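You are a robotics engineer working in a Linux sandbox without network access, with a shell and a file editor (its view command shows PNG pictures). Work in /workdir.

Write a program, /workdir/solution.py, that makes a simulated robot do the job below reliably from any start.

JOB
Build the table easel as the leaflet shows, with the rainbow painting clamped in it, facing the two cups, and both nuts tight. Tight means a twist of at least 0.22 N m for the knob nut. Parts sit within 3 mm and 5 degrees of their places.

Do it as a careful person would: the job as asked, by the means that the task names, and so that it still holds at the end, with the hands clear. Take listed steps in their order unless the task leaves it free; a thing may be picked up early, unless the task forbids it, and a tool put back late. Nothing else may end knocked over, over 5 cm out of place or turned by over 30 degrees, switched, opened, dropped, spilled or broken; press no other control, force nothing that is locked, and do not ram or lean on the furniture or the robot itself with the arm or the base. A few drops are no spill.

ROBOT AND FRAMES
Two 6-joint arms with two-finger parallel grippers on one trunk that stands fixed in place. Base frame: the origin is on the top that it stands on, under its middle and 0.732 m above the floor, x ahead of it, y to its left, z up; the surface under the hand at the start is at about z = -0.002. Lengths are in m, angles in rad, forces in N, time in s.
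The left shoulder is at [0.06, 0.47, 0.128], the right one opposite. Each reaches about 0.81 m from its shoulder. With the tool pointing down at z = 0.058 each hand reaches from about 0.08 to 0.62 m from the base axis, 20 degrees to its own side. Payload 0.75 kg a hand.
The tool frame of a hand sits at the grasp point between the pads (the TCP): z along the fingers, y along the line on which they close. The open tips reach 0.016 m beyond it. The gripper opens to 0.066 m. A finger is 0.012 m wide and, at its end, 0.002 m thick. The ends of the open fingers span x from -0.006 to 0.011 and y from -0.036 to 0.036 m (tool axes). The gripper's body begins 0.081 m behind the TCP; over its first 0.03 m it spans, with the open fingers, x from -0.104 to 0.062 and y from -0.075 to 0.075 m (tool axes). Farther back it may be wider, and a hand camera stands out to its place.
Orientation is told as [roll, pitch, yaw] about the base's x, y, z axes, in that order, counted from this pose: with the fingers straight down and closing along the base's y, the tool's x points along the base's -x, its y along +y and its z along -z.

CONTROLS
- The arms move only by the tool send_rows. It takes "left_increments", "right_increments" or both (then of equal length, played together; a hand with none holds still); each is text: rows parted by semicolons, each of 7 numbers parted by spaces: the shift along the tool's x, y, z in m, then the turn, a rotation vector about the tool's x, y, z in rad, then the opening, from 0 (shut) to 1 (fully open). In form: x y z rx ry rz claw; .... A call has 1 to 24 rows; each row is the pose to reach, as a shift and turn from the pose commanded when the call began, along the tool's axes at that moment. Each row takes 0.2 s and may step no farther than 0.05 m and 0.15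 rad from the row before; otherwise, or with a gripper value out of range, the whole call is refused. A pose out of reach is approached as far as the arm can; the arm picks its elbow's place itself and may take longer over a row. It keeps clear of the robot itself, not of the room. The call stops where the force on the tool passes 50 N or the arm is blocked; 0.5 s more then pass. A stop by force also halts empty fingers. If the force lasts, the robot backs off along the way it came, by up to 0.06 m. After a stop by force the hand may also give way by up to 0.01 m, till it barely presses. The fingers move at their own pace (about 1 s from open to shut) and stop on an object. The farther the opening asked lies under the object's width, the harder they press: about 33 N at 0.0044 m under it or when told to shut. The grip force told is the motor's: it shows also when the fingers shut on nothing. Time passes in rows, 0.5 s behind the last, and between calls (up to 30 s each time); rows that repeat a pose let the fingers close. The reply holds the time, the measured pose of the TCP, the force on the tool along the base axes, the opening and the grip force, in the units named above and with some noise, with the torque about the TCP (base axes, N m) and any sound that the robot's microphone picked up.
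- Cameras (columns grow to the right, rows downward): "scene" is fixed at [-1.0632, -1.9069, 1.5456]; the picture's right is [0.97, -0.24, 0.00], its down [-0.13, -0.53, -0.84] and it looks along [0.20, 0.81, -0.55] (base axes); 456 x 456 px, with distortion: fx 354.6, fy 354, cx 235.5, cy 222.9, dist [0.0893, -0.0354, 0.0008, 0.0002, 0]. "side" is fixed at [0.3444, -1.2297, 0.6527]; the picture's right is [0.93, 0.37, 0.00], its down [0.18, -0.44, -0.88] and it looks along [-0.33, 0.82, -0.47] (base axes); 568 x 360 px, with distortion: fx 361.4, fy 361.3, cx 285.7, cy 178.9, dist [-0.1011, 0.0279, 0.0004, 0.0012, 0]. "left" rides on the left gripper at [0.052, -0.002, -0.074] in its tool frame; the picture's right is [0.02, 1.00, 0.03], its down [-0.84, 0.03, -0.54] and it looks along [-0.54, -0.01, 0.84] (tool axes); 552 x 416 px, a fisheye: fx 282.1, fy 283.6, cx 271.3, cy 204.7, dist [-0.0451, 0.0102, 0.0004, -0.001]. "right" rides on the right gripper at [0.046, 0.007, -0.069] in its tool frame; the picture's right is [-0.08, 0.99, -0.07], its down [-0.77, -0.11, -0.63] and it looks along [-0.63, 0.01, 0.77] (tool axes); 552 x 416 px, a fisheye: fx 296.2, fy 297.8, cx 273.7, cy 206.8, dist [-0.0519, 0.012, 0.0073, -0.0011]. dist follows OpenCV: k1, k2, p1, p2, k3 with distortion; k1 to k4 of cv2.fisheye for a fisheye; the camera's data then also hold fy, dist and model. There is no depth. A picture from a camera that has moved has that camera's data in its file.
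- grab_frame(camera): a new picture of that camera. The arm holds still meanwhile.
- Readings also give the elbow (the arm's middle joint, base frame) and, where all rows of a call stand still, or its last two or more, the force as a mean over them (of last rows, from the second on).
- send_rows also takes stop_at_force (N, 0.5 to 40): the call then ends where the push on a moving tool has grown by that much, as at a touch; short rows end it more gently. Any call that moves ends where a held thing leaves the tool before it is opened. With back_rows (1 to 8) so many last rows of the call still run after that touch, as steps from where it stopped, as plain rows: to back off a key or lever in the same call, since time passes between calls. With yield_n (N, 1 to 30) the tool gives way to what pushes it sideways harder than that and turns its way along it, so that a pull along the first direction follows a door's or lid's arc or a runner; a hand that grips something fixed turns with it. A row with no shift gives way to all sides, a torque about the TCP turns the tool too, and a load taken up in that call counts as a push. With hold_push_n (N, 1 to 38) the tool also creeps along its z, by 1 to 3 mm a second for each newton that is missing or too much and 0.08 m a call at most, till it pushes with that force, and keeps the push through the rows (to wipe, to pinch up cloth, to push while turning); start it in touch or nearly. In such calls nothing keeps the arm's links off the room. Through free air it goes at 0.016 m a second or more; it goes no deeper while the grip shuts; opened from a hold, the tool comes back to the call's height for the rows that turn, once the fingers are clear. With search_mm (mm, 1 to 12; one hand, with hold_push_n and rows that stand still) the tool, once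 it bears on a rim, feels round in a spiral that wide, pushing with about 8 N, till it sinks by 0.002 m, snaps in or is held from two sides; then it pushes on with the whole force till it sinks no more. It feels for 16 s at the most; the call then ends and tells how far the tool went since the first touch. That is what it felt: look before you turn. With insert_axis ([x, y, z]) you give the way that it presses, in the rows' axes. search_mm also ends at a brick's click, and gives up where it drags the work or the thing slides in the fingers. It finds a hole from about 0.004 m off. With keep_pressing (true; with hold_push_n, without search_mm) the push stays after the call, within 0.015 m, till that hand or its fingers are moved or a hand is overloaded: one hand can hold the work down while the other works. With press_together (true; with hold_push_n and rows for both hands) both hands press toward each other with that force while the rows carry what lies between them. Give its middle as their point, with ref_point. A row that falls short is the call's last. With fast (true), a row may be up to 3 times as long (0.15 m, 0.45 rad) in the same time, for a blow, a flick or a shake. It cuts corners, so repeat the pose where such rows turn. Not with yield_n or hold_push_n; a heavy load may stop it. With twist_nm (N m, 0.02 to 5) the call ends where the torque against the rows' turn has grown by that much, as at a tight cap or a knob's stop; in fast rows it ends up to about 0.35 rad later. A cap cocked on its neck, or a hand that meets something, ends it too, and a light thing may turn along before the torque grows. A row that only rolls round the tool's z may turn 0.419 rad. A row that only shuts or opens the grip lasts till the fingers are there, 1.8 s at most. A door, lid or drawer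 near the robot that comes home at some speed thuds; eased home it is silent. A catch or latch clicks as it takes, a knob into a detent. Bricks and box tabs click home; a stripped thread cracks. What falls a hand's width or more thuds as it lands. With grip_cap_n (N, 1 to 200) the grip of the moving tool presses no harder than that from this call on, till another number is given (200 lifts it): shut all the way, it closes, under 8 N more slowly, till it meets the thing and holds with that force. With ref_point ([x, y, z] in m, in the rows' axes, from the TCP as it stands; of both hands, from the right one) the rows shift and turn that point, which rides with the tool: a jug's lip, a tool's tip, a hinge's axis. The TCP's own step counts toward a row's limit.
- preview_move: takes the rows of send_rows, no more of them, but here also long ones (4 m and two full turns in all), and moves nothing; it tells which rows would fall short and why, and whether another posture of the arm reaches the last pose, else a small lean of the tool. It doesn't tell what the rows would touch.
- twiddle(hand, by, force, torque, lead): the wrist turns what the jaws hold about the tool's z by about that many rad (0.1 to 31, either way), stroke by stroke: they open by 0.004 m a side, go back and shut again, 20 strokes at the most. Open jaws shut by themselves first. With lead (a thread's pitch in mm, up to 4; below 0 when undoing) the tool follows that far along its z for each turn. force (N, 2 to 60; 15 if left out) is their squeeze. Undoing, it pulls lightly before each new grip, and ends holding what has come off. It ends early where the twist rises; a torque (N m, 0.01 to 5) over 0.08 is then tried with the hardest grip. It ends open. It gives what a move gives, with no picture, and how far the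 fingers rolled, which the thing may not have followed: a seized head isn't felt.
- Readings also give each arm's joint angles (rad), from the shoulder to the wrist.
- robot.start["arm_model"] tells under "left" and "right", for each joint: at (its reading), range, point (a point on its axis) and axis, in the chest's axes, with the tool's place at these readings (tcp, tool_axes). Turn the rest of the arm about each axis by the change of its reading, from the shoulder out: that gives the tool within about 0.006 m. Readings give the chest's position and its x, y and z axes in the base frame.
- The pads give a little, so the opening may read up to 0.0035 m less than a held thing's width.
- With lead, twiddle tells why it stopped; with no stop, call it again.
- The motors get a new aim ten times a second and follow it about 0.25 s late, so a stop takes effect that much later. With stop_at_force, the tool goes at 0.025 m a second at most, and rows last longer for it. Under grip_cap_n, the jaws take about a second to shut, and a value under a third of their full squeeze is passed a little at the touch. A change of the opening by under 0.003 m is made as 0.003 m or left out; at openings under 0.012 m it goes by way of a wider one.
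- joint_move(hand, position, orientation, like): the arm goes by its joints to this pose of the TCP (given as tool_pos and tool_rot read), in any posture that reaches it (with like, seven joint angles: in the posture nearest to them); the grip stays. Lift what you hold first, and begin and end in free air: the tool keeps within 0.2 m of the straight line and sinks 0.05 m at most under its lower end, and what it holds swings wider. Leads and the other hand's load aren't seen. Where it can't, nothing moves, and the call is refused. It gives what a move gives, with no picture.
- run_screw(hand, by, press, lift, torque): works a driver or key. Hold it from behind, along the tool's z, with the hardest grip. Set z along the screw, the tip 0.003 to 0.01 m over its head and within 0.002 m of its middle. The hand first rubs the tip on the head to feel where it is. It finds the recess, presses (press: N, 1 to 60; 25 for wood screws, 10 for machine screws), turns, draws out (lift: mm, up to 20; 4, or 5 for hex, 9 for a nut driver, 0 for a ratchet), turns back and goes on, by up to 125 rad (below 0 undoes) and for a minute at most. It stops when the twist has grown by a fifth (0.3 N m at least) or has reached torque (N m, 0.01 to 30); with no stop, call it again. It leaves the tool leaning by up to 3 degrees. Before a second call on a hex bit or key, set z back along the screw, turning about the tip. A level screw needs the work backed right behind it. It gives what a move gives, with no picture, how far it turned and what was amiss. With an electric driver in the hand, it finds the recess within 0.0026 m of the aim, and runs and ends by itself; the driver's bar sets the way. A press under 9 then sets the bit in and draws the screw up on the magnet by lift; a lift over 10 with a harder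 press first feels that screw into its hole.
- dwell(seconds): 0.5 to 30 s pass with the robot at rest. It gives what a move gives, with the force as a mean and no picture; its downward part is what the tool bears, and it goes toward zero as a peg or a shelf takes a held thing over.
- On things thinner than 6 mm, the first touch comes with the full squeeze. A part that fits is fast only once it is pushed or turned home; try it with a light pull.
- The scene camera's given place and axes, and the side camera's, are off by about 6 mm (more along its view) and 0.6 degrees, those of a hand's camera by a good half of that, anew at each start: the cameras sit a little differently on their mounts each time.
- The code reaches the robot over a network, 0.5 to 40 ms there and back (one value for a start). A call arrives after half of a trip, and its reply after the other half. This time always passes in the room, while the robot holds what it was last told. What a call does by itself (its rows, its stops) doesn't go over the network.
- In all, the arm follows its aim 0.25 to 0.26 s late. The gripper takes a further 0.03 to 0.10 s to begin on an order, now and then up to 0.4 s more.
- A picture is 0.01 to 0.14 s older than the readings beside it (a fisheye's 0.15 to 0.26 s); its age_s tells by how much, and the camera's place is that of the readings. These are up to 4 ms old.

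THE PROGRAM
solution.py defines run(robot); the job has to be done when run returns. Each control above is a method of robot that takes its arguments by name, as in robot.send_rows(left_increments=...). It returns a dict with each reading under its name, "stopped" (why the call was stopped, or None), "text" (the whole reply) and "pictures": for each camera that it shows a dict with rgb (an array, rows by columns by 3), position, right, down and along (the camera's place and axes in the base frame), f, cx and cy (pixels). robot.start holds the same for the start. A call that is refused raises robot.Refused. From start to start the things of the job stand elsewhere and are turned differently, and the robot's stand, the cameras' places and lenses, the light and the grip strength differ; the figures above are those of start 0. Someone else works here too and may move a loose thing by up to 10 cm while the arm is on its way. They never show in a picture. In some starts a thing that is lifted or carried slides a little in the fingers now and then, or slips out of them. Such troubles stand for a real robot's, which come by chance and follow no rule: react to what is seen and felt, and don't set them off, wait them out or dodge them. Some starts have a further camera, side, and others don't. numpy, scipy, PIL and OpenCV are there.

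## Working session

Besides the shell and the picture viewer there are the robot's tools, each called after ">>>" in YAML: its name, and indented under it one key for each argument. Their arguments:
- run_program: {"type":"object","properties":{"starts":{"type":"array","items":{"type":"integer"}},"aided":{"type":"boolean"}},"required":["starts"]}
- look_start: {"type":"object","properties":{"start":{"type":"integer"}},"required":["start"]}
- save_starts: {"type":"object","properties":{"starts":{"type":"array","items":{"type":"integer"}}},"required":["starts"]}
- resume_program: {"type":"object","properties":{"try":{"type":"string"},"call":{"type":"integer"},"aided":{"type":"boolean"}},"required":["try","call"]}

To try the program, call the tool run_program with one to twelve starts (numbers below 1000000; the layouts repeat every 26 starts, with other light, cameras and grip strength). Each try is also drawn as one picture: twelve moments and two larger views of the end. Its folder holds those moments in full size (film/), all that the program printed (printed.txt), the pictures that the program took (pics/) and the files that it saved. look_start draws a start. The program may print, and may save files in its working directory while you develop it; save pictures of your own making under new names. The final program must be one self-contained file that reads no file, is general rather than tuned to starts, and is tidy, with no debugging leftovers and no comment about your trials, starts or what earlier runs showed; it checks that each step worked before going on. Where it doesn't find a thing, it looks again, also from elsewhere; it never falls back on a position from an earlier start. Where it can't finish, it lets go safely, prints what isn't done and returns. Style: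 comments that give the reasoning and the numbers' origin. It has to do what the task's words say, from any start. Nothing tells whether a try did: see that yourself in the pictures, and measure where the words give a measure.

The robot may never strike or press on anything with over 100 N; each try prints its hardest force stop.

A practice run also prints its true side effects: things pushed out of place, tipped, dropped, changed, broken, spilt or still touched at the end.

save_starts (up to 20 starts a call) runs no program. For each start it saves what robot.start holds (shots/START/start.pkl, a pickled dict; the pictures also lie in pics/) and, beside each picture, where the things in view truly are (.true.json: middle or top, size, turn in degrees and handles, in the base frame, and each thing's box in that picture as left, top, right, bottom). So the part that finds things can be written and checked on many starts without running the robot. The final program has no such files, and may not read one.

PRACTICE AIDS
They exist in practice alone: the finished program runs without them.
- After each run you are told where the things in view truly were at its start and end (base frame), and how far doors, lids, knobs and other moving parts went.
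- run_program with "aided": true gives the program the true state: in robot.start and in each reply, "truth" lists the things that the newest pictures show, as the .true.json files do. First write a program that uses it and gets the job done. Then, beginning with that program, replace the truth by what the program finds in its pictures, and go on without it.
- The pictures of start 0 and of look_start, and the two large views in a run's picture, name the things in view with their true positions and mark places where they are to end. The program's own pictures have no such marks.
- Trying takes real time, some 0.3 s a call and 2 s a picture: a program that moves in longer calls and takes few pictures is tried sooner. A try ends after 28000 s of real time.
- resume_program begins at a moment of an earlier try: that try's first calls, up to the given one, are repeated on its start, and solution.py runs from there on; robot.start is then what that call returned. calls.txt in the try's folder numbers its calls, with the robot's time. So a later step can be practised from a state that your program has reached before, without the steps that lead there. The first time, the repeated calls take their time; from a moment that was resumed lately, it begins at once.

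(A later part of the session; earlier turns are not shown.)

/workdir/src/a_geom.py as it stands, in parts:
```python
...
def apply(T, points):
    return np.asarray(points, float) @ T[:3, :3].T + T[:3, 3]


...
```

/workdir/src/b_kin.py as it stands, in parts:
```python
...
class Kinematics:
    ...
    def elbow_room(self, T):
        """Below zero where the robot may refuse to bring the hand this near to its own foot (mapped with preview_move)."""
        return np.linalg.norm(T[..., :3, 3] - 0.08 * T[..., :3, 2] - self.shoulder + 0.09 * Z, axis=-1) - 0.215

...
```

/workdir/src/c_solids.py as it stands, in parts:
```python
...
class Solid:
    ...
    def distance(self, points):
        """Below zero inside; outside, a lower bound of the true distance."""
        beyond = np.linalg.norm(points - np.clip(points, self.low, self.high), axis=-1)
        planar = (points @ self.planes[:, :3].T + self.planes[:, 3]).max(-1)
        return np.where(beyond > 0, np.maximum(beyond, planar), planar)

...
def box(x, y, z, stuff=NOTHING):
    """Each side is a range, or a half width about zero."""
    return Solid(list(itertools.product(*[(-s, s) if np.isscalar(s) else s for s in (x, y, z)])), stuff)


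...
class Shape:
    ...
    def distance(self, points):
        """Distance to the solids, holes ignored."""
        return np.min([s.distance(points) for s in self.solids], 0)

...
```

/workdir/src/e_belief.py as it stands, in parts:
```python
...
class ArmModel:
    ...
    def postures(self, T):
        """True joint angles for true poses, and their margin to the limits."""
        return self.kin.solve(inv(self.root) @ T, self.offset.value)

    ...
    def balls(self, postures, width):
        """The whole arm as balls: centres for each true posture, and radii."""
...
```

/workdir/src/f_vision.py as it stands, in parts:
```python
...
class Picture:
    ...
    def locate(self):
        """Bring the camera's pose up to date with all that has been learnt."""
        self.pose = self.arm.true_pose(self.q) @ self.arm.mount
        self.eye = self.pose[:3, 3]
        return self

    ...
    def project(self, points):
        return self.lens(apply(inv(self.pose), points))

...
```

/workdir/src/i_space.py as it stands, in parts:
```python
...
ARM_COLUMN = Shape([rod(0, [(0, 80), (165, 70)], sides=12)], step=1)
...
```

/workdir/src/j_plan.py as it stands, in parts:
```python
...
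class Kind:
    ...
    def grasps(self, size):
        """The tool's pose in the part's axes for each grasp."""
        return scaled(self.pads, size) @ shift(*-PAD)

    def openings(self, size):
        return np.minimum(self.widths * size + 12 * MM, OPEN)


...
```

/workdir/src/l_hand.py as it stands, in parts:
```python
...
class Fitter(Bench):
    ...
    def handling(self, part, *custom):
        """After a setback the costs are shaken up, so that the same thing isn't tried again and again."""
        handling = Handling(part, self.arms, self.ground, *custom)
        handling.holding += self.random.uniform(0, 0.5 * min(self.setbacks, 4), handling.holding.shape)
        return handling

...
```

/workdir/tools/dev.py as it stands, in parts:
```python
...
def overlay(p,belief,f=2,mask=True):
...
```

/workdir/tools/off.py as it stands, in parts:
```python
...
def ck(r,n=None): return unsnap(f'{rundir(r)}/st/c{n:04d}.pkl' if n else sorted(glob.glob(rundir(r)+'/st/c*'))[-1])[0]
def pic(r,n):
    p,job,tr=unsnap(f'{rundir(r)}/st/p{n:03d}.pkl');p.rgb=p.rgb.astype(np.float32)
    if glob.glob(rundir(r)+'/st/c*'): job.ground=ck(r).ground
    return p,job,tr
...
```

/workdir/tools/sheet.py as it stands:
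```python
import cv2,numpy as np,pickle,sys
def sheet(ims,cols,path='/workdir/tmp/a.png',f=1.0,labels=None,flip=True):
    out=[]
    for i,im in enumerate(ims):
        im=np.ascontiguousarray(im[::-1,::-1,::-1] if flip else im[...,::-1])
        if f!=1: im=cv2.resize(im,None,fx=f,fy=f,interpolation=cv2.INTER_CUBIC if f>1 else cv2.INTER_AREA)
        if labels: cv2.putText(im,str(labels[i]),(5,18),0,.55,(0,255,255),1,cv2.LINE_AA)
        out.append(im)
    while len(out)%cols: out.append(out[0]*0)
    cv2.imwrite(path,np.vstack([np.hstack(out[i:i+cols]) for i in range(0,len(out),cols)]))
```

```bash
cd /workdir && cat > tmp/p3.py <<'E'
from off import *
job=ck('038_start4',562);job.setbacks=0
for part in job.parts:
    if part.name=='peg' and not part.seat and part.known:
        print(part.T.round(3))
        h=job.handling(part);arm=job.arms[0];sp=h.spaces[0]
        for g in range(len(h.grasps)):
            if not np.isfinite(h.holding[0,g]): continue
            T=part.T@h.grasps[g];q,m=arm.postures(T)
            if m<0: continue
            c,r=arm.balls(q,h.openings[g]);c=c[0];r=r.copy();r[28:]+=.003
            out=[('table',(c[:,2]-r).min(),(c[:,2]-r).argmin())]
            for b in sp.bodies:
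                d=b.distance(c)-r
                if b.shape is ARM_COLUMN: d=d[:-8]
                nm=[k for k,v in globals().items() if v is b.shape]
                out.append((nm[0] if nm else '?',d.min(),d.argmin()))
            out.sort(key=lambda o:o[1])
            print(g,int(part.kind.widths[g]*1e3),'z',T[:3,2],'x',T[:3,0],'m %.2f room %.0f'%(m,arm.kin.elbow_room(T)*1e3),[(a,round(b*1e3,1),int(k)) for a,b,k in out[:2]])
E
tools/py tmp/p3.py; tools/lg 038_start4 540 564 | grep PIC
```

```text
[[-0.    0.75  0.66  0.15]
 [-0.   -0.66  0.75  0.36]
 [ 1.    0.    0.    0.02]
 [ 0.    0.    0.    1.  ]]
0 16 z [0.66 0.75 0.  ] x [-0. -0.  1.] m 0.49 room -25 [('table', np.float64(-104.9), 55), ('ARM_PLATE', np.float64(-5.5), 14)]
3 16 z [-0.57 -0.65 -0.5 ] x [ 0.33  0.38 -0.87] m 0.10 room -67 [('ARM_COLUMN', np.float64(-8.4), 28), ('ARM_PLATE', np.float64(-4.5), 17)]
4 16 z [-0.46 -0.53 -0.71] x [ 0.46  0.53 -0.71] m 0.32 room -65 [('ARM_COLUMN', np.float64(-15.1), 28), ('ARM_PLATE', np.float64(-3.3), 17)]
5 16 z [-0.33 -0.38 -0.87] x [ 0.57  0.65 -0.5 ] m 0.33 room -62 [('ARM_COLUMN', np.float64(-17.1), 36), ('ARM_PLATE', np.float64(-2.5), 17)]
6 16 z [-0.17 -0.19 -0.97] x [ 0.63  0.73 -0.26] m 0.32 room -57 [('ARM_COLUMN', np.float64(-15.0), 36), ('ARM_PLATE', np.float64(-3.5), 15)]
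7 16 z [ 0.  0. -1.] x [0.66 0.75 0.  ] m 0.35 room -53 [('ARM_COLUMN', np.float64(-9.7), 36), ('ARM_PLATE', np.float64(-4.7), 15)]
8 16 z [ 0.17  0.2  -0.97] x [0.63 0.73 0.26] m 0.40 room -47 [('ARM_PLATE', np.float64(-4.0), 15), ('ARM_COLUMN', np.float64(4.1), 36)]
9 16 z [ 0.33  0.38 -0.87] x [0.57 0.65 0.5 ] m 0.47 room -41 [('ARM_PLATE', np.float64(-1.7), 15), ('table', np.float64(14.3), 14)]
10 16 z [ 0.46  0.53 -0.71] x [0.46 0.53 0.71] m 0.55 room -36 [('ARM_PLATE', np.float64(-2.4), 14), ('table', np.float64(14.6), 14)]
11 16 z [ 0.57  0.65 -0.5 ] x [0.33 0.38 0.87] m 0.62 room -31 [('table', np.float64(-25.6), 53), ('ARM_PLATE', np.float64(-3.6), 14)]
12 16 z [ 0.63  0.73 -0.26] x [0.17 0.19 0.97] m 0.67 room -28 [('table', np.float64(-65.3), 53), ('ARM_PLATE', np.float64(-4.7), 14)]
13 16 z [0.66 0.75 0.  ] x [ 0.  0. -1.] m 0.02 room -26 [('table', np.float64(-44.8), 57), ('ARM_PLATE', np.float64(-5.5), 1)]
14 16 z [-0.66 -0.75 -0.  ] x [-0. -0.  1.] m 0.50 room -65 [('table', np.float64(-104.5), 56), ('ARM_PLATE', np.float64(-25.4), 35)]
15 16 z [-0.63 -0.73 -0.26] x [-0.17 -0.2   0.97] m 0.52 room -67 [('table', np.float64(-64.9), 54), ('ARM_PLATE', np.float64(-15.3), 10)]
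16 16 z [-0.57 -0.65 -0.5 ] x [-0.33 -0.38  0.87] m 0.44 room -67 [('table', np.float64(-25.1), 54), ('ARM_COLUMN', np.float64(-7.0), 43)]
17 16 z [-0.46 -0.53 -0.71] x [-0.46 -0.53  0.71] m 0.37 room -66 [('ARM_COLUMN', np.float64(-12.9), 43), ('ARM_PLATE', np.float64(-3.6), 2)]
18 16 z [-0.33 -0.38 -0.87] x [-0.57 -0.65  0.5 ] m 0.33 room -63 [('ARM_COLUMN', np.float64(-16.2), 43), ('ARM_PLATE', np.float64(-2.7), 2)]
19 16 z [-0.17 -0.19 -0.97] x [-0.63 -0.73  0.26] m 0.32 room -59 [('ARM_COLUMN', np.float64(-15.6), 35), ('ARM_PLATE', np.float64(-2.8), 0)]
20 16 z [ 0.  0. -1.] x [-0.66 -0.75 -0.  ] m 0.34 room -55 [('ARM_COLUMN', np.float64(-13.7), 35), ('ARM_PLATE', np.float64(-4.0), 0)]
21 16 z [ 0.17  0.2  -0.97] x [-0.63 -0.73 -0.26] m 0.40 room -48 [('ARM_PLATE', np.float64(-4.3), 0), ('ARM_COLUMN', np.float64(-0.1), 35)]
22 16 z [ 0.33  0.38 -0.87] x [-0.57 -0.65 -0.5 ] m 0.47 room -43 [('ARM_PLATE', np.float64(-2.2), 0), ('ARM_COLUMN', np.float64(13.1), 35)]
23 16 z [ 0.46  0.53 -0.71] x [-0.46 -0.53 -0.71] m 0.29 room -37 [('ARM_PLATE', np.float64(-1.9), 1), ('table', np.float64(13.9), 1)]
24 16 z [ 0.57  0.65 -0.5 ] x [-0.33 -0.38 -0.87] m 0.17 room -33 [('ARM_PLATE', np.float64(-3.2), 1), ('table', np.float64(8.3), 57)]
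25 16 z [ 0.63  0.73 -0.26] x [-0.17 -0.19 -0.97] m 0.08 room -29 [('table', np.float64(-18.8), 57), ('ARM_PLATE', np.float64(-4.5), 1)]
26 16 z [0.66 0.75 0.  ] x [ 0.  0. -1.] m 0.01 room -25 [('table', np.float64(-51.2), 57), ('ARM_PLATE', np.float64(-5.5), 1)]
27 16 z [-0.66 -0.75 -0.  ] x [-0. -0.  1.] m 0.47 room -64 [('table', np.float64(-110.9), 56), ('ARM_PLATE', np.float64(-21.0), 43)]
28 16 z [-0.63 -0.73  0.26] x [0.17 0.19 0.97] m 0.24 room -58 [('table', np.float64(-144.1), 56), ('ARM_PLATE', np.float64(-19.0), 11)]
29 16 z [-0.57 -0.65  0.5 ] x [0.33 0.38 0.87] m 0.03 room -52 [('table', np.float64(-167.5), 56), ('ARM_PLATE', np.float64(-12.4), 5)]
39 16 z [0.66 0.75 0.  ] x [-0. -0.  1.] m 0.46 room -24 [('table', np.float64(-111.3), 55), ('ARM_PLATE', np.float64(-5.5), 14)]
41 16 z [-0.63 -0.73  0.26] x [-0.17 -0.19 -0.97] m 0.08 room -60 [('table', np.float64(-75.5), 46), ('ARM_PLATE', np.float64(-22.4), 26)]
42 16 z [-0.57 -0.65  0.5 ] x [-0.33 -0.38 -0.87] m 0.06 room -54 [('table', np.float64(-124.6), 46), ('ARM_PLATE', np.float64(-15.6), 20)]
50 16 z [0.57 0.65 0.5 ] x [-0.33 -0.38  0.87] m 0.08 room -20 [('table', np.float64(-167.7), 55), ('ARM_PLATE', np.float64(-6.3), 14)]
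51 16 z [0.63 0.73 0.26] x [-0.17 -0.2   0.97] m 0.26 room -22 [('table', np.float64(-144.4), 55), ('ARM_PLATE', np.float64(-6.0), 14)]
52 43 z [ 0.75 -0.66  0.  ] x [ 0.  0. -1.] m 0.18 room -155 [('ARM_COLUMN', np.float64(-69.4), 52), ('table', np.float64(-47.1), 57)]
53 43 z [ 0.73 -0.63 -0.26] x [-0.19  0.17 -0.97] m 0.04 room -153 [('ARM_COLUMN', np.float64(-79.7), 45), ('table', np.float64(-21.1), 57)]
56 43 z [ 0.38 -0.33 -0.87] x [-0.65  0.57 -0.5 ] m 0.04 room -96 [('ARM_COLUMN', np.float64(-36.0), 45), ('ARM_PLATE', np.float64(-4.8), 3)]
57 43 z [ 0.2  -0.17 -0.97] x [-0.73  0.63 -0.26] m 0.19 room -74 [('ARM_COLUMN', np.float64(-14.1), 57), ('ARM_PLATE', np.float64(-5.5), 1)]
58 43 z [ 0.  0. -1.] x [-0.75  0.66 -0.  ] m 0.34 room -53 [('ARM_PLATE', np.float64(-6.7), 1), ('ARM_COLUMN', np.float64(5.1), 57)]
59 43 z [-0.19  0.17 -0.97] x [-0.73  0.63  0.26] m 0.44 room -34 [('ARM_PLATE', np.float64(-6.4), 1), ('table', np.float64(11.5), 14)]
60 43 z [-0.38  0.33 -0.87] x [-0.65  0.57  0.5 ] m 0.53 room -17 [('ARM_PLATE', np.float64(-4.0), 1), ('table', np.float64(11.9), 14)]
61 43 z [-0.53  0.46 -0.71] x [-0.53  0.46  0.71] m 0.62 room -4 [('ARM_PLATE', np.float64(-4.4), 0), ('table', np.float64(12.2), 14)]
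62 43 z [-0.65  0.57 -0.5 ] x [-0.38  0.33  0.87] m 0.64 room 7 [('table', np.float64(-27.7), 53), ('ARM_PLATE', np.float64(-5.6), 0)]
63 43 z [-0.73  0.63 -0.26] x [-0.2   0.17  0.97] m 0.47 room 13 [('table', np.float64(-67.5), 53), ('ARM_PLATE', np.float64(-6.7), 0)]
64 43 z [-0.75  0.66 -0.  ] x [-0. -0.  1.] m 0.32 room 17 [('table', np.float64(-107.1), 55), ('NUT', np.float64(-19.0), 29)]
65 43 z [ 0.75 -0.66  0.  ] x [-0. -0.  1.] m 0.14 room -152 [('table', np.float64(-107.1), 56), ('ARM_COLUMN', np.float64(-52.9), 46)]
66 43 z [ 0.73 -0.63 -0.26] x [ 0.19 -0.17  0.97] m 0.06 room -156 [('ARM_COLUMN', np.float64(-79.0), 45), ('table', np.float64(-67.5), 54)]
69 43 z [ 0.38 -0.33 -0.87] x [ 0.65 -0.57  0.5 ] m 0.02 room -104 [('ARM_COLUMN', np.float64(-74.2), 53), ('ARM_PLATE', np.float64(-5.1), 16)]
70 43 z [ 0.2  -0.17 -0.97] x [ 0.73 -0.63  0.26] m 0.17 room -81 [('ARM_COLUMN', np.float64(-70.7), 53), ('ARM_PLATE', np.float64(-4.8), 14)]
71 43 z [ 0.  0. -1.] x [ 0.75 -0.66  0.  ] m 0.08 room -60 [('ARM_COLUMN', np.float64(-47.1), 53), ('ARM_PLATE', np.float64(-6.0), 14)]
72 43 z [-0.19  0.17 -0.97] x [ 0.73 -0.63 -0.26] m 0.00 room -40 [('ARM_COLUMN', np.float64(-14.6), 53), ('ARM_PLATE', np.float64(-6.6), 14)]
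78 43 z [-0.75  0.66 -0.  ] x [-0. -0.  1.] m 0.32 room 17 [('table', np.float64(-108.7), 55), ('NUT', np.float64(-19.0), 29)]
79 43 z [-0.73  0.63  0.26] x [ 0.19 -0.17  0.97] m 0.17 room 17 [('table', np.float64(-141.9), 55), ('NUT', np.float64(-12.8), 37)]
80 43 z [-0.65  0.57  0.5 ] x [ 0.38 -0.33  0.87] m 0.03 room 13 [('table', np.float64(-165.2), 55), ('ARM_PLATE', np.float64(-8.3), 0)]
90 43 z [ 0.75 -0.66  0.  ] x [ 0.  0. -1.] m 0.17 room -155 [('ARM_COLUMN', np.float64(-69.5), 52), ('table', np.float64(-48.7), 57)]
103 43 z [ 0.75 -0.66  0.  ] x [-0. -0.  1.] m 0.13 room -152 [('table', np.float64(-108.7), 56), ('ARM_COLUMN', np.float64(-51.3), 46)]
 542 PIC 99 left
 544 PIC 100 left
```

```bash
cd /workdir && cat tools/dev.py | head -60; cat > tmp/p4.py <<'E'
from off import *
ims=[]
for run,n in (('038_start4',99),('038_start4',100),('038_start4',97),('038_start4',98)):
    p,job,tr=pic(run,n);p.locate();f=1.3
    im=overlay(p,job.belief,f,mask=False)
    for b in job.belief.fixed[:1]:
        S=Shape([box((-115, 108), 110, (0, 20))],step=.004)
        for u in p.project(apply(b.T,S.points)):
            if np.isfinite(u).all() and abs(u).max()<3000: cv2.circle(im,tuple(int(a*f) for a in u),1,(255,0,255),-1)
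    ims.append(im)
sheet(ims,2)
E
tools/py tmp/p4.py
```

```text
import sys,glob,pickle,time;sys.path.insert(0,'/workdir/tools')
for _f in sorted(glob.glob('/workdir/src/*.py')): exec(compile(open(_f).read(),_f,'exec'))
VERB=0
def LOG(*a,level=1):
    if VERB: print(*a)
def MARK(*a): pass
def TRUE(*a): return ''
from sheet import sheet
from truth import truth
np.set_printoptions(precision=2,suppress=True,linewidth=220)
SHAPES={'easel base':BASE,'upright':UPRIGHT,'foot rail':FOOT_RAIL,'ledge peg':PEG,'ledge':LEDGE,'rainbow painting':PAINTING,'clamp bar':CLAMP_BAR,'head rail':HEAD_RAIL,'knob nut':NUT,'steel cup':CUP}
def scale_of(T): return np.mean([t['size'][0]*1e3/n for t in T for k,n in(('easel base',200),('ledge',168),('head rail',160)) if t['name']==k]+[t['size'][2]*1e3/254 for t in T if t['name']=='upright'])
def overlay(p,belief,f=2,mask=True):
    p.locate();im=p.rgb.copy()
    if mask: im[p.sight<1]=im[p.sight<1]*.7+[0,0,70]
    im=cv2.resize(im.astype(np.uint8),None,fx=f,fy=f,interpolation=cv2.INTER_CUBIC)
    for t in belief.things:
        if t.known:
            o=Outline(p,t.body,belief.bodies(but=[t]))
            for u,s in zip(o.pixels,o.faint): cv2.circle(im,tuple(int(round((a*f+(f-1)/2)*16)) for a in u),int(7*f),(0,0,255) if s else (0,255,0),-1,cv2.LINE_AA,4)
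    return im
def load(s,run='007'):
    st=pickle.load(open(f'/workdir/shots/{s}/start.pkl','rb'));d=pickle.load(open(f'/workdir/runs/{run}_start{s}/log.pkl','rb'))
    B=Belief();arms={h:ArmModel(B,st,h) for h in d};P=[]
    for h,a in arms.items():
        for p in d[h]['pics']:
            a.q=p['q'];a.width=p['w'];P.append(Picture(p['c'],a,(np.zeros((0,3)),np.zeros(0))));P[-1].tag=p['tag'];P[-1].truth=p['truth']
    return B,arms,P
def boot(s):
    B,arms,P=load(s)
    for a in arms.values(): learn_camera(a,[p for p in P if p.arm is a and p.width>.06])
    Q=[p for p in P if p.width>.06];base=Thing(B,'easel base',BASE);r=Rest(BASE);LOW,HIGH=(-.03,-.72),(.72,.66)
    C=sorted([c for p in Q for c in Chart([p],LOW,HIGH,.006).candidates(r,1,2)],key=lambda c:-c[0])[:3]
    choose(base,C,Q,30);examine(base,P,10)
    for n,r in(('ledge',Rest(LEDGE)),('foot rail',Rest(FOOT_RAIL,turns=2))):
        t=Thing(B,n,r.shape);choose(t,Chart(Q,LOW,HIGH).candidates(r,B.size,2),Q);examine(t,P,8)
    return B,arms,P
```

View /workdir/tmp/a.png

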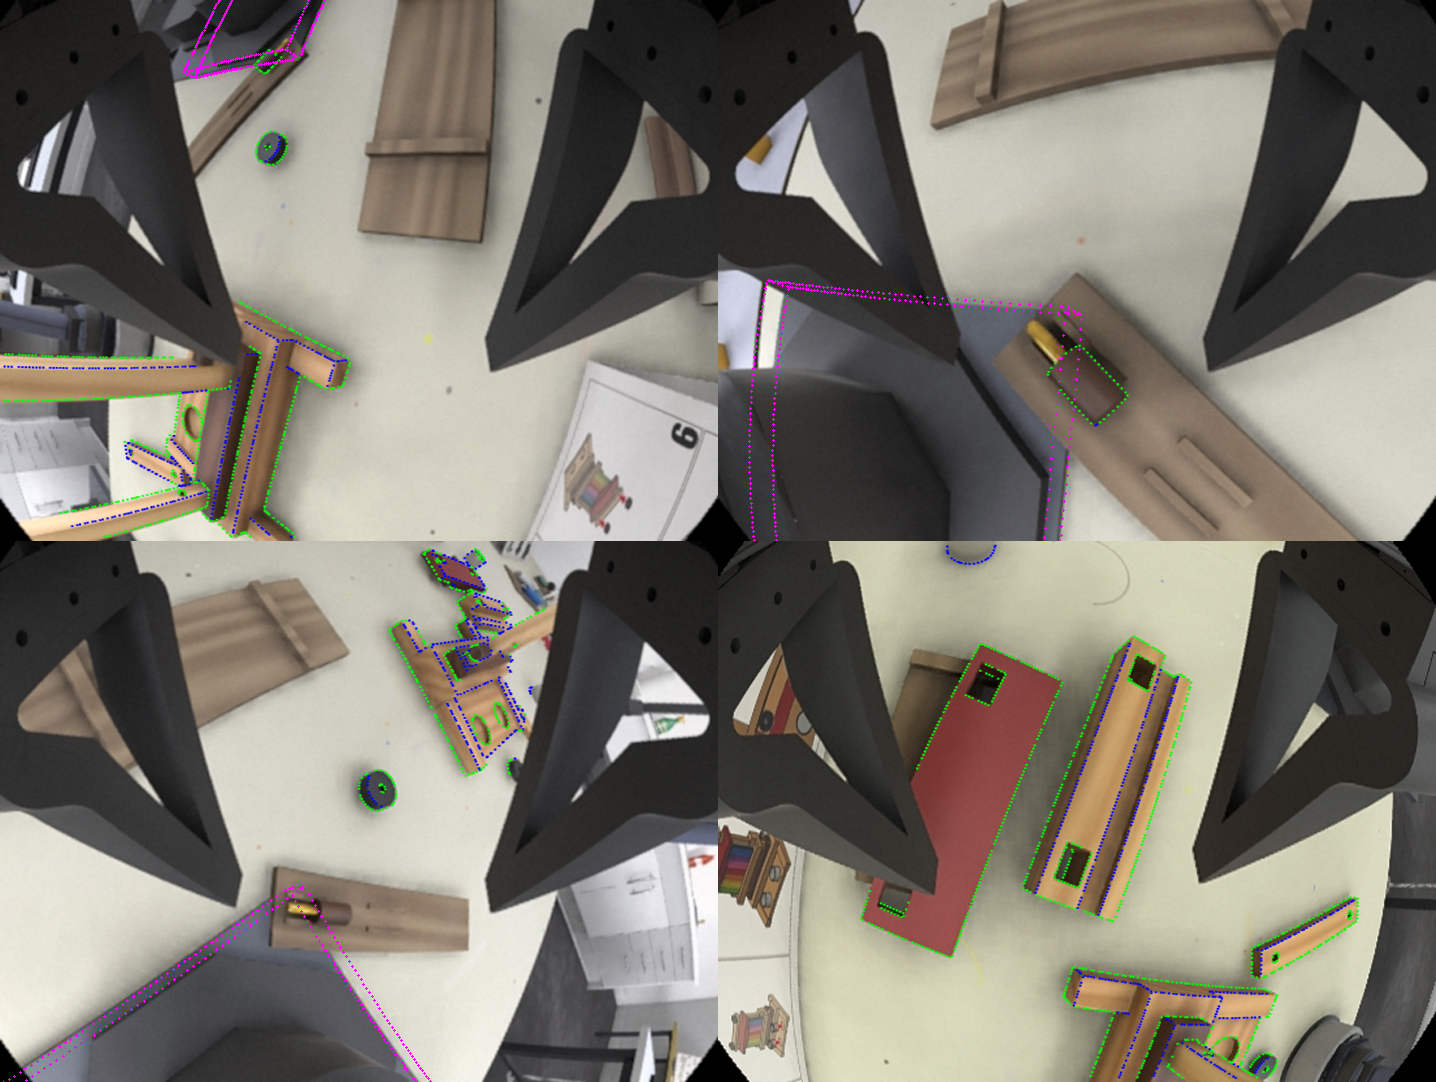

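```bash
cd /workdir && cat src/f_vision.py
```

```text
# ----------------------------------------------------------------------------
# Pictures, and fitting a shape's edges to them
# ----------------------------------------------------------------------------

def sample(image, pixels):
    flat = pixels.reshape(-1, pixels.shape[-2], 2).astype(np.float32)
    values = cv2.remap(image, flat, None, cv2.INTER_LINEAR, borderMode=cv2.BORDER_REPLICATE)
    return values.reshape(pixels.shape[:-1] + image.shape[2:])


def ramp(value, zero, one):
    return np.clip((value - zero) / (one - zero), 0, 1)


# The materials by brightness, red over green and green over blue (see Picture.tones). The ramps end at
# the extremes measured on lit and shaded faces, and begin about half way to the nearest other material.
LOOKS = {
    WOOD: lambda light, rg, gb: ramp(rg + gb, 0.12, 0.24) * ramp(rg, 0.55, 0.45) * ramp(light, -1.1, -0.75),
    BROWN: lambda light, rg, gb: ramp(rg, 0.04, 0.11) * ramp(rg, 0.5, 0.38) * ramp(light, -0.2, -0.4),
    RED: lambda light, rg, gb: ramp(rg, 0.3, 0.5),
    BLACK: lambda light, rg, gb: ramp(light, -0.35, -0.6) * ramp(abs(rg), 0.2, 0.1) * ramp(gb, 0.25, 0.12),
    STEEL: lambda light, rg, gb: ramp(abs(rg), 0.2, 0.1) * ramp(abs(gb + 0.04), 0.28, 0.17),
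    YELLOW: lambda light, rg, gb: ramp(gb, 0.25, 0.42),
    BLUE: lambda light, rg, gb: ramp(np.minimum(gb, rg + gb), -0.2, -0.35),
    MIRROR: lambda light, rg, gb: ramp(abs(rg - 0.07), 0.25, 0.17) * ramp(abs(gb - 0.07), 0.38, 0.28),
    PALE: lambda light, rg, gb: ramp(abs(rg), 0.16, 0.08) * ramp(abs(gb), 0.3, 0.18) * ramp(light, -1.0, -0.7),
    GLARE: lambda light, rg, gb: np.full(light.shape, 0.7),
}
GRAZING = 0.45      # a top seen at less than this sine mirrors the room, whatever it is made of
RIM = 1.03      # rad from the lens's axis; beyond it the corners are black


class Picture:
    """One frame of a hand's fisheye camera."""

    def __init__(self, data, arm, other_balls):
        self.arm, self.q, self.width, self.other_balls = arm, arm.q, arm.width, other_balls
        self.rgb = np.asarray(data["rgb"], np.float32)
        self.focal, self.centre = np.array([data["f"], data["fy"]]), np.array([data["cx"], data["cy"]])
        self.bend = np.r_[np.asarray(data["dist"])[::-1], 1]
        self.limit = np.array(self.rgb.shape[1::-1]) - 1

    def locate(self):
        """Bring the camera's pose up to date with all that has been learnt."""
        self.pose = self.arm.true_pose(self.q) @ self.arm.mount
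        self.eye = self.pose[:3, 3]
        return self

    def lens(self, points):
        """Pixels of points given in the camera's axes."""
        off = np.maximum(np.hypot(points[..., 0], points[..., 1]), 1e-9)
        angle = np.minimum(np.arctan2(off, points[..., 2]), 1.5)
        return self.centre + self.focal * points[..., :2] * (angle * np.polyval(self.bend, angle ** 2) / off)[..., None]

    def project(self, points):
        return self.lens(apply(inv(self.pose), points))

    def rays(self, pixels):
        flat = (pixels - self.centre) / self.focal
        angle = bent = np.maximum(np.linalg.norm(flat, axis=-1), 1e-9)
        for _ in range(5):
            angle = bent / np.polyval(self.bend, angle ** 2)
        return np.c_[flat * (np.sin(angle) / bent)[:, None], np.cos(angle)] @ self.pose[:3, :3].T

    def cell(self, pixels):
        whole = np.clip(pixels + 0.5, 0, self.limit).astype(int)
        return whole[..., 1], whole[..., 0]

    @cached_property
    def sight(self):
        """How far each pixel sees before the robot itself, or the lens's rim, is in the way."""
        depth = np.zeros(self.rgb.shape[:2], np.float32)
        cv2.circle(depth, self.centre.astype(int), int(RIM * self.focal[0]), 9, -1)
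        depth[:3] = depth[-3:] = depth[:, :3] = depth[:, -3:] = 0
        centres, radii = self.other_balls
        far = np.linalg.norm(centres - self.eye, axis=1)
        arm = np.full_like(depth, 9)
        for i in np.argsort(-far):
            size = self.focal[0] * math.asin(min(1, radii[i] / far[i]))
            cv2.circle(arm, self.project(centres[i]).astype(int), int(1.1 * size + 3), far[i] - radii[i], -1)
        steps = np.linspace(0, len(FINGER) - 1, 13)
        z, *sides = [np.interp(steps, np.arange(len(FINGER)), column) for column in FINGER.T]
        for sign in (-1, 1):
            rings = np.stack([np.c_[x, sign * (y + self.width / 2), z] for x in sides[:2] for y in sides[2:]], 1)
            pixels = self.lens(apply(inv(self.arm.mount), rings)).astype(np.int32)
            for i in range(len(steps) - 1):
                hull = cv2.convexHull(pixels[i:i + 2].reshape(-1, 2))
                cv2.fillConvexPoly(arm, hull, 0)
                cv2.polylines(arm, [hull], True, 0, 8)
        return np.minimum(depth, arm)

    def shows(self, points):
        return np.linalg.norm(points - self.eye, axis=-1) < self.sight[self.cell(self.project(points))]

    @cached_property
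    def tones(self):
        """Logs of brightness, red over green and green over blue, each against the bare table."""
        logs = np.log(cv2.GaussianBlur(self.rgb, (0, 0), 0.8) + 6) - self.arm.tint
        light = logs.max(2)
        light -= np.percentile(light[self.sight > 1], 75) if (self.sight > 1).any() else 0
        return light, logs[..., 0] - logs[..., 1], logs[..., 1] - logs[..., 2]

    @lru_cache(18)
    def likeness(self, stuff):
        """0 to 1 for each pixel: could it show this material?"""
        return LOOKS[stuff](*self.tones).astype(np.float32)

    @cached_property
    def ink(self):
        """0 to 1 for each pixel: is it darker or more coloured than the white round it?"""
        white = np.log(cv2.GaussianBlur(self.rgb.min(2), (0, 0), 1.2) + 6)
        return ramp(cv2.morphologyEx(white, cv2.MORPH_CLOSE, np.ones((61, 61))) - white, 0.12, 0.35)

    @cached_property
    def edges(self):
        """Thinned edge pixels, and the direction across each."""
        smooth = cv2.GaussianBlur(16 * np.sqrt(self.rgb), (0, 0), 0.9)
        gx, gy = cv2.Sobel(smooth, -1, 1, 0), cv2.Sobel(smooth, -1, 0, 1)
        across = 0.5 * np.arctan2(2 * (gx * gy).sum(2), (gx * gx - gy * gy).sum(2))
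        size = np.sqrt((gx * gx + gy * gy).sum(2))
        thin = cv2.Canny(*[(size * f(across)).astype(np.int16) for f in (np.cos, np.sin)], 22, 40, L2gradient=True)
        return thin > 0, across

    @lru_cache(18)
    def edge_distance(self, stuff):
        """For 12 directions: how far is the next edge that has this material on that side?"""
        thin, across = self.edges
        pixels = np.argwhere(thin & (self.sight > 0))[:, ::-1]
        across, maps = across[self.cell(pixels)], []
        for angle in np.arange(12) * math.pi / 6:
            beside = self.likeness(stuff)[self.cell(pixels + 2.2 * np.array([math.cos(angle), math.sin(angle)]))]
            blank = np.ones(thin.shape, np.uint8)
            blank[self.cell(pixels[(abs(np.cos(across - angle)) > 0.88) & (beside > 0.3)])] = 0
            maps.append((4 * np.minimum(cv2.distanceTransform(blank, cv2.DIST_L2, 3), 63)).astype(np.uint8))
        return np.array(maps)      # in quarter pixels


class Outline:
    """Points on those edges of a body that a picture should show."""

    def __init__(self, picture, body, others):
        self.picture, shape = picture, body.shape
        facing = (shape.faces * (body.local(picture.eye) - shape.points)[:, None]).sum(2) > 0
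        crease = facing.all(1) & ((shape.faces[:, 0] * shape.faces[:, 1]).sum(1) < 0.6)
        k = np.flatnonzero((facing.sum(1) == 1) | crease)
        k = k[picture.shows(body.world(shape.points[k]))]
        cells = (picture.project(body.world(shape.points[k])) / 3).astype(int)     # one point in 3 pixels
        k = k[np.unique(cells @ [2000, 2] + crease[k], return_index=True)[1]]
        self.points, self.along, self.side = shape.points[k], shape.along[k], np.ones(len(k))
        self.place(body)
        to = body.world(self.points) - picture.eye
        far = np.linalg.norm(to, axis=1)
        rays = [unit(to)] + [picture.rays(self.pixels + step * self.normals) for step in (1.8, -1.8)]
        depth, stuff, normal, sunk, which = [a.reshape(3, len(k), *a.shape[1:])
                                             for a in cast([body] + others, picture.eye, np.vstack(rays))]
        # Each normal is made to point at the body's own outer face. A crease counts only if both faces show.
        miss = abs(np.minimum(depth[1:], 9) - far)
        own = np.einsum("snk,nfk->snf", normal[1:], shape.faces[k] @ body.T[:3, :3].T).max(2) > 0.5
        own = (which[1:] == 0) & (own | (miss < 0.02 * far) & ~crease[k])
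        miss = np.where(own, miss + sunk[1:] - 0.01 * crease[k] * normal[1:, :, 2], 9)
        inner = miss.argmin(0)
        keep = (depth[0] > far - 0.4 * MM) & np.where(crease[k], own.all(0), own.any(0))
        # With the same material on both sides, or a mirror on one, an edge may be too faint to find. The table is pale.
        stuff[stuff == NOTHING] = PALE
        alike = stuff[1] == stuff[2]
        stuff[(normal[..., 2] > 0.5) & ((normal * rays).sum(2) > -GRAZING)] = GLARE
        self.stuff = stuff[1 + inner, np.arange(len(k))][keep]
        self.faint = (alike[keep] | np.isin(self.stuff, (MIRROR, GLARE))) & (sunk[1] == sunk[2])[keep]
        self.points, self.along, self.side = self.points[keep], self.along[keep], (1 - 2 * inner)[keep]
        self.place(body)

    def place(self, body):
        """Pixels, normals, and how a shift, turn or growth of the body moves each point along its normal."""
        view = inv(self.picture.pose) @ body.T
        points = self.points * body.size
        self.pixels = self.picture.lens(apply(view, points))
        slope = np.stack([self.picture.lens(apply(view, points + 1e-5 * e)) - self.pixels for e in np.eye(3)], 2) / 1e-5
        self.tangents = unit(np.einsum("nij,nj->ni", slope, self.along))
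        self.normals = self.tangents[:, ::-1] * [-1, 1] * self.side[:, None]
        pull = np.einsum("ni,nij->nj", self.normals, slope)
        self.J = np.c_[pull, np.cross(points, pull), (pull * self.points).sum(1)]

    def worth(self, root):
        """Each point's share in fixing the pose, so that a rail's ends and holes count as much as its sides."""
        J = self.J @ root * np.where(self.faint, 0.4, 1)[:, None]
        share = np.sqrt(np.einsum("ni,ij,nj->n", J, np.linalg.inv(J.T @ J + 4 * np.eye(7)), J)) + 1e-9
        return share / share.sum()

    def search(self, reach):
        """Offset to the likeliest edge along each normal, and a weight from 0 to 1."""
        steps = np.arange(-reach - 2, reach + 2.01, 0.5)
        line = self.pixels[:, None] + self.normals[:, None] * steps[:, None]
        profile = np.mean([sample(self.picture.rgb, line + a * self.tangents[:, None]) for a in (-1, 0, 1)], 0)
        slope = 2 * np.linalg.norm(ndimage.gaussian_filter1d(profile, 1.3, axis=1, order=1), axis=2)
        fits = np.zeros(slope.shape)
        for stuff in set(self.stuff):
            some = self.stuff == stuff
            fits[some] = sample(self.picture.likeness(stuff), line[some] + 2 * self.normals[some, None])
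        contrast = slope * np.sqrt(150 / (profile.max(2) + 10))
        weight = contrast ** 2 / (contrast ** 2 + 14 ** 2) * (0.15 + 0.85 * fits)
        peak = (slope[:, 1:-1] > slope[:, 2:]) & (slope[:, 1:-1] >= slope[:, :-2])
        score = peak * (weight * contrast ** 0.3 * np.exp(-0.5 * (steps / reach) ** 2))[:, 1:-1]
        i, j = np.arange(len(score)), score.argmax(1) + 1
        before, at, after = slope[i, j - 1], slope[i, j], slope[i, j + 1]
        offset = steps[j] + 0.25 * (before - after) / np.minimum(before - 2 * at + after, -1e-6)
        # Blur acts on light, not on its coded value, so edges seem 0.2 pixels off toward their dark side.
        offset += 0.2 * np.sign((profile[i, j + 1] - profile[i, j - 1]).sum(1))
        return np.where(peak.any(1), offset, 0), weight[i, j] * peak.any(1)


class Fit:
    """The pose and size of a thing that explain a picture best, given how unsure both are.

    quality is the share of its outline that was found, from 0 to 1; count is the number of edge points.
    """

    def __init__(self, picture, thing):
        picture.arm.assume(picture.q)
        self.picture, self.thing, belief = picture.locate(), thing, thing.belief
        arm, self.start, self.others = picture.arm, thing.body, belief.bodies(but=[thing])
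        camera = arm.jacobian(picture.q) + belief.row((arm.bracket, twists(picture.pose)))
        self.A = np.vstack([twists(inv(thing.T)) @ (thing.jacobian() - camera), belief.row((thing.growth, [[1.0]]))])
        # Errors of the shapes and the lens are common to all points of a fit and don't average out.
        self.floor = np.pad(spread(0.12, 0.1, shift(*thing.shape.middle)), (0, 1)) + np.diag([0] * 6 + [0.002 ** 2])
        self.root = np.linalg.cholesky(self.A @ belief.cov @ self.A.T + self.floor)
        self.quality, self.x = 0.0, np.zeros(7)       # x: the change of pose, in standard deviations
        outline = Outline(picture, self.start, self.others)
        self.count = len(outline.points)
        if self.count >= 12:
            doubt = np.percentile(np.linalg.norm(outline.J @ self.root, axis=1), 85)
            if doubt > 1.2:
                self.sweep(outline, doubt)
            self.refine()

    def body(self):
        step = self.root @ self.x
        return Body(self.start.shape, self.start.T @ small(step), self.start.size + step[6])

    def sweep(self, outline, doubt):
        """Random search: keep the best poses, scatter ever more closely about them."""
        random = np.random.default_rng(0)
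        k = np.searchsorted(np.cumsum(outline.worth(self.root)), (np.arange(100) + 0.5) / 100)
        view = inv(self.picture.pose) @ self.start.T
        J = outline.J[k] @ self.root
        n = int(np.clip(150 * doubt, 300, 3000))
        guesses = random.normal(size=(n, 7)) * 1.4 * np.linspace(0, 1, n)[:, None] ** 0.4
        for blur in np.geomspace(np.clip(doubt / 2.5, 1.5, 8), 1.2, 3 if doubt < 4 else 6):
            steps = guesses @ self.root.T
            R = (view[:3, :3] @ rots(steps[:, 3:6])).transpose(0, 2, 1)
            points = outline.points[k] @ R * (self.start.size + steps[:, 6, None, None]) + apply(view, steps[:, None, :3])
            pixels = self.picture.lens(points)
            tangents = (self.picture.lens(points + 1e-4 * outline.along[k] @ R) - pixels) * outline.side[k, None]
            ways = np.round(np.arctan2(tangents[..., 0], -tangents[..., 1]) * 6 / math.pi).astype(int) % 12
            rows, columns = self.picture.cell(pixels)
            far = np.zeros(ways.shape)
            for stuff in set(outline.stuff[k]):
                some = outline.stuff[k] == stuff
                far[:, some] = self.picture.edge_distance(stuff)[ways[:, some], rows[:, some], columns[:, some]] / 4
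            found = np.where(self.picture.sight[rows, columns] > 0, 1 / (1 + (far / blur) ** 2), 0.3)
            best = guesses[np.argsort(0.004 * (guesses ** 2).sum(1) - found.mean(1))[:20]]
            scatter = np.linalg.cholesky(np.linalg.inv(4 * np.eye(7) + J.T @ J / (len(k) * (0.45 * blur) ** 2)))
            guesses = np.vstack([best, np.repeat(best, 20, 0) + random.normal(size=(400, 7)) @ scatter.T])
        self.x = best[0]

    def refine(self):
        for reach in (4, 3, 2.5, 1.5):
            if reach in (4, 2.5):
                outline = Outline(self.picture, self.body(), self.others)
            outline.place(self.body())
            self.count = len(outline.points)
            if self.count < 12:
                return
            offset, seen = outline.search(reach)
            J = outline.J @ self.root
            target = offset + J @ self.x
            for _ in range(4):
                # Edges scatter by about 0.4 pixels, but neighbours err alike: count each as 0.8.
                weight = seen * np.where(outline.faint, 0.3, 1) / (1 + (3 * (target - J @ self.x) / reach) ** 2) / 0.8 ** 2
                self.x = np.linalg.solve(J.T * weight @ J + np.eye(7), J.T * weight @ target)
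        self.information, self.pull = outline.J.T * weight @ outline.J, outline.J.T * weight @ target
        found = ramp(seen, 0.1, 0.35) * ramp(abs(target - J @ self.x), 1.5, 0.7)
        worth = outline.worth(np.diag([0.01] * 3 + [0.1] * 3 + [0])) * np.where(outline.faint, 0.3 + 0.7 * found, 1)
        self.quality, self.outline = float(found @ worth / worth.sum()), outline

    def colour_match(self):
        """The share of the thing's visible faces that look like their material."""
        picture, pixels = self.picture, self.outline.pixels
        random = np.random.default_rng(0)
        a, b = pixels[random.integers(len(pixels), size=(2, 300))]
        pixels = a + random.random((300, 1)) * (b - a)
        rays = picture.rays(pixels)
        depth, stuff, normal, sunk, which = cast([self.body()] + self.others, picture.eye, rays)
        shown = (which == 0) & ~sunk & (depth < picture.sight[picture.cell(pixels)]) & ((normal * rays).sum(1) < -GRAZING)
        weight = shown * np.maximum(normal[:, 2], 0.25)      # side faces may lie in deep shade
        alike = sum(picture.likeness(s)[picture.cell(pixels)] @ (weight * (stuff == s)) for s in set(stuff[shown]))
        return (alike + 0.5) / (weight.sum() + 0.5)

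    def accept(self):
        damp = np.linalg.inv(np.eye(7) + self.information @ self.floor)
        self.thing.belief.learn(self.A, damp @ self.information, damp @ self.pull)


def learn_camera(arm, pictures):
    """Take the table's colour, and the camera's place against the fingers, from pictures with the hand open."""
    picture, belief = pictures[0].locate(), arm.belief
    grey = np.median([p.rgb.mean(2) for p in pictures], 0).astype(np.float32)
    share = np.linspace(0.12, 0.88, 14)[:, None, None]
    ends = np.concatenate([(FINGER_EDGES[:, ::sign] + picture.width / 2 * Y) * [1, sign, 1] for sign in (1, -1)])
    points = (ends[:, 0] + share * (ends[:, 1] - ends[:, 0])).reshape(-1, 3)
    along = np.tile(unit(ends[:, 1] - ends[:, 0]), (len(share), 1))

    def pixels(x, ahead=0.0):
        return picture.lens(apply(inv(arm.mount @ small(x)), points + ahead * along))

    x = np.zeros(6)
    for reach in (36, 24, 14, 8, 4, 3):
        normals = unit(pixels(x, 1e-4) - pixels(x))[:, ::-1] * [-1, 1]
        steps = np.arange(-reach, reach + 0.01, 0.25)
        profile = sample(grey, pixels(x)[:, None] + normals[:, None] * steps[:, None])
        J = np.column_stack([((pixels(x + 1e-5 * e) - pixels(x)) * normals).sum(1) / 1e-5 for e in np.eye(6)])
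        target = steps[ndimage.gaussian_filter1d(profile, 4, axis=1, order=1).argmax(1)] + J @ x
        for _ in range(5):
            weight = 1 / (1 + (6 * (target - J @ x) / reach) ** 2) / 2.0 ** 2
            x = np.linalg.solve(J.T * weight @ J + np.diag(arm.bracket.sigma ** -2), J.T * weight @ target)
    belief.learn(belief.row((arm.bracket, np.eye(6))), J.T * weight @ J, J.T * weight @ target)

    # The bare table is most of what is seen looking down.
    grid = np.mgrid[0:picture.limit[0]:6, 0:picture.limit[1]:6].reshape(2, -1).T
    below = [p.rgb[p.cell(grid)][(p.locate().rays(grid)[:, 2] < -0.7) & (p.sight[p.cell(grid)] > 1)] for p in pictures]
    logs = np.log(np.vstack(below) + 6)
    logs = logs[logs.min(1) > np.median(logs.min(1))]
    arm.tint = np.median(logs - logs.mean(1, keepdims=True), 0)
```

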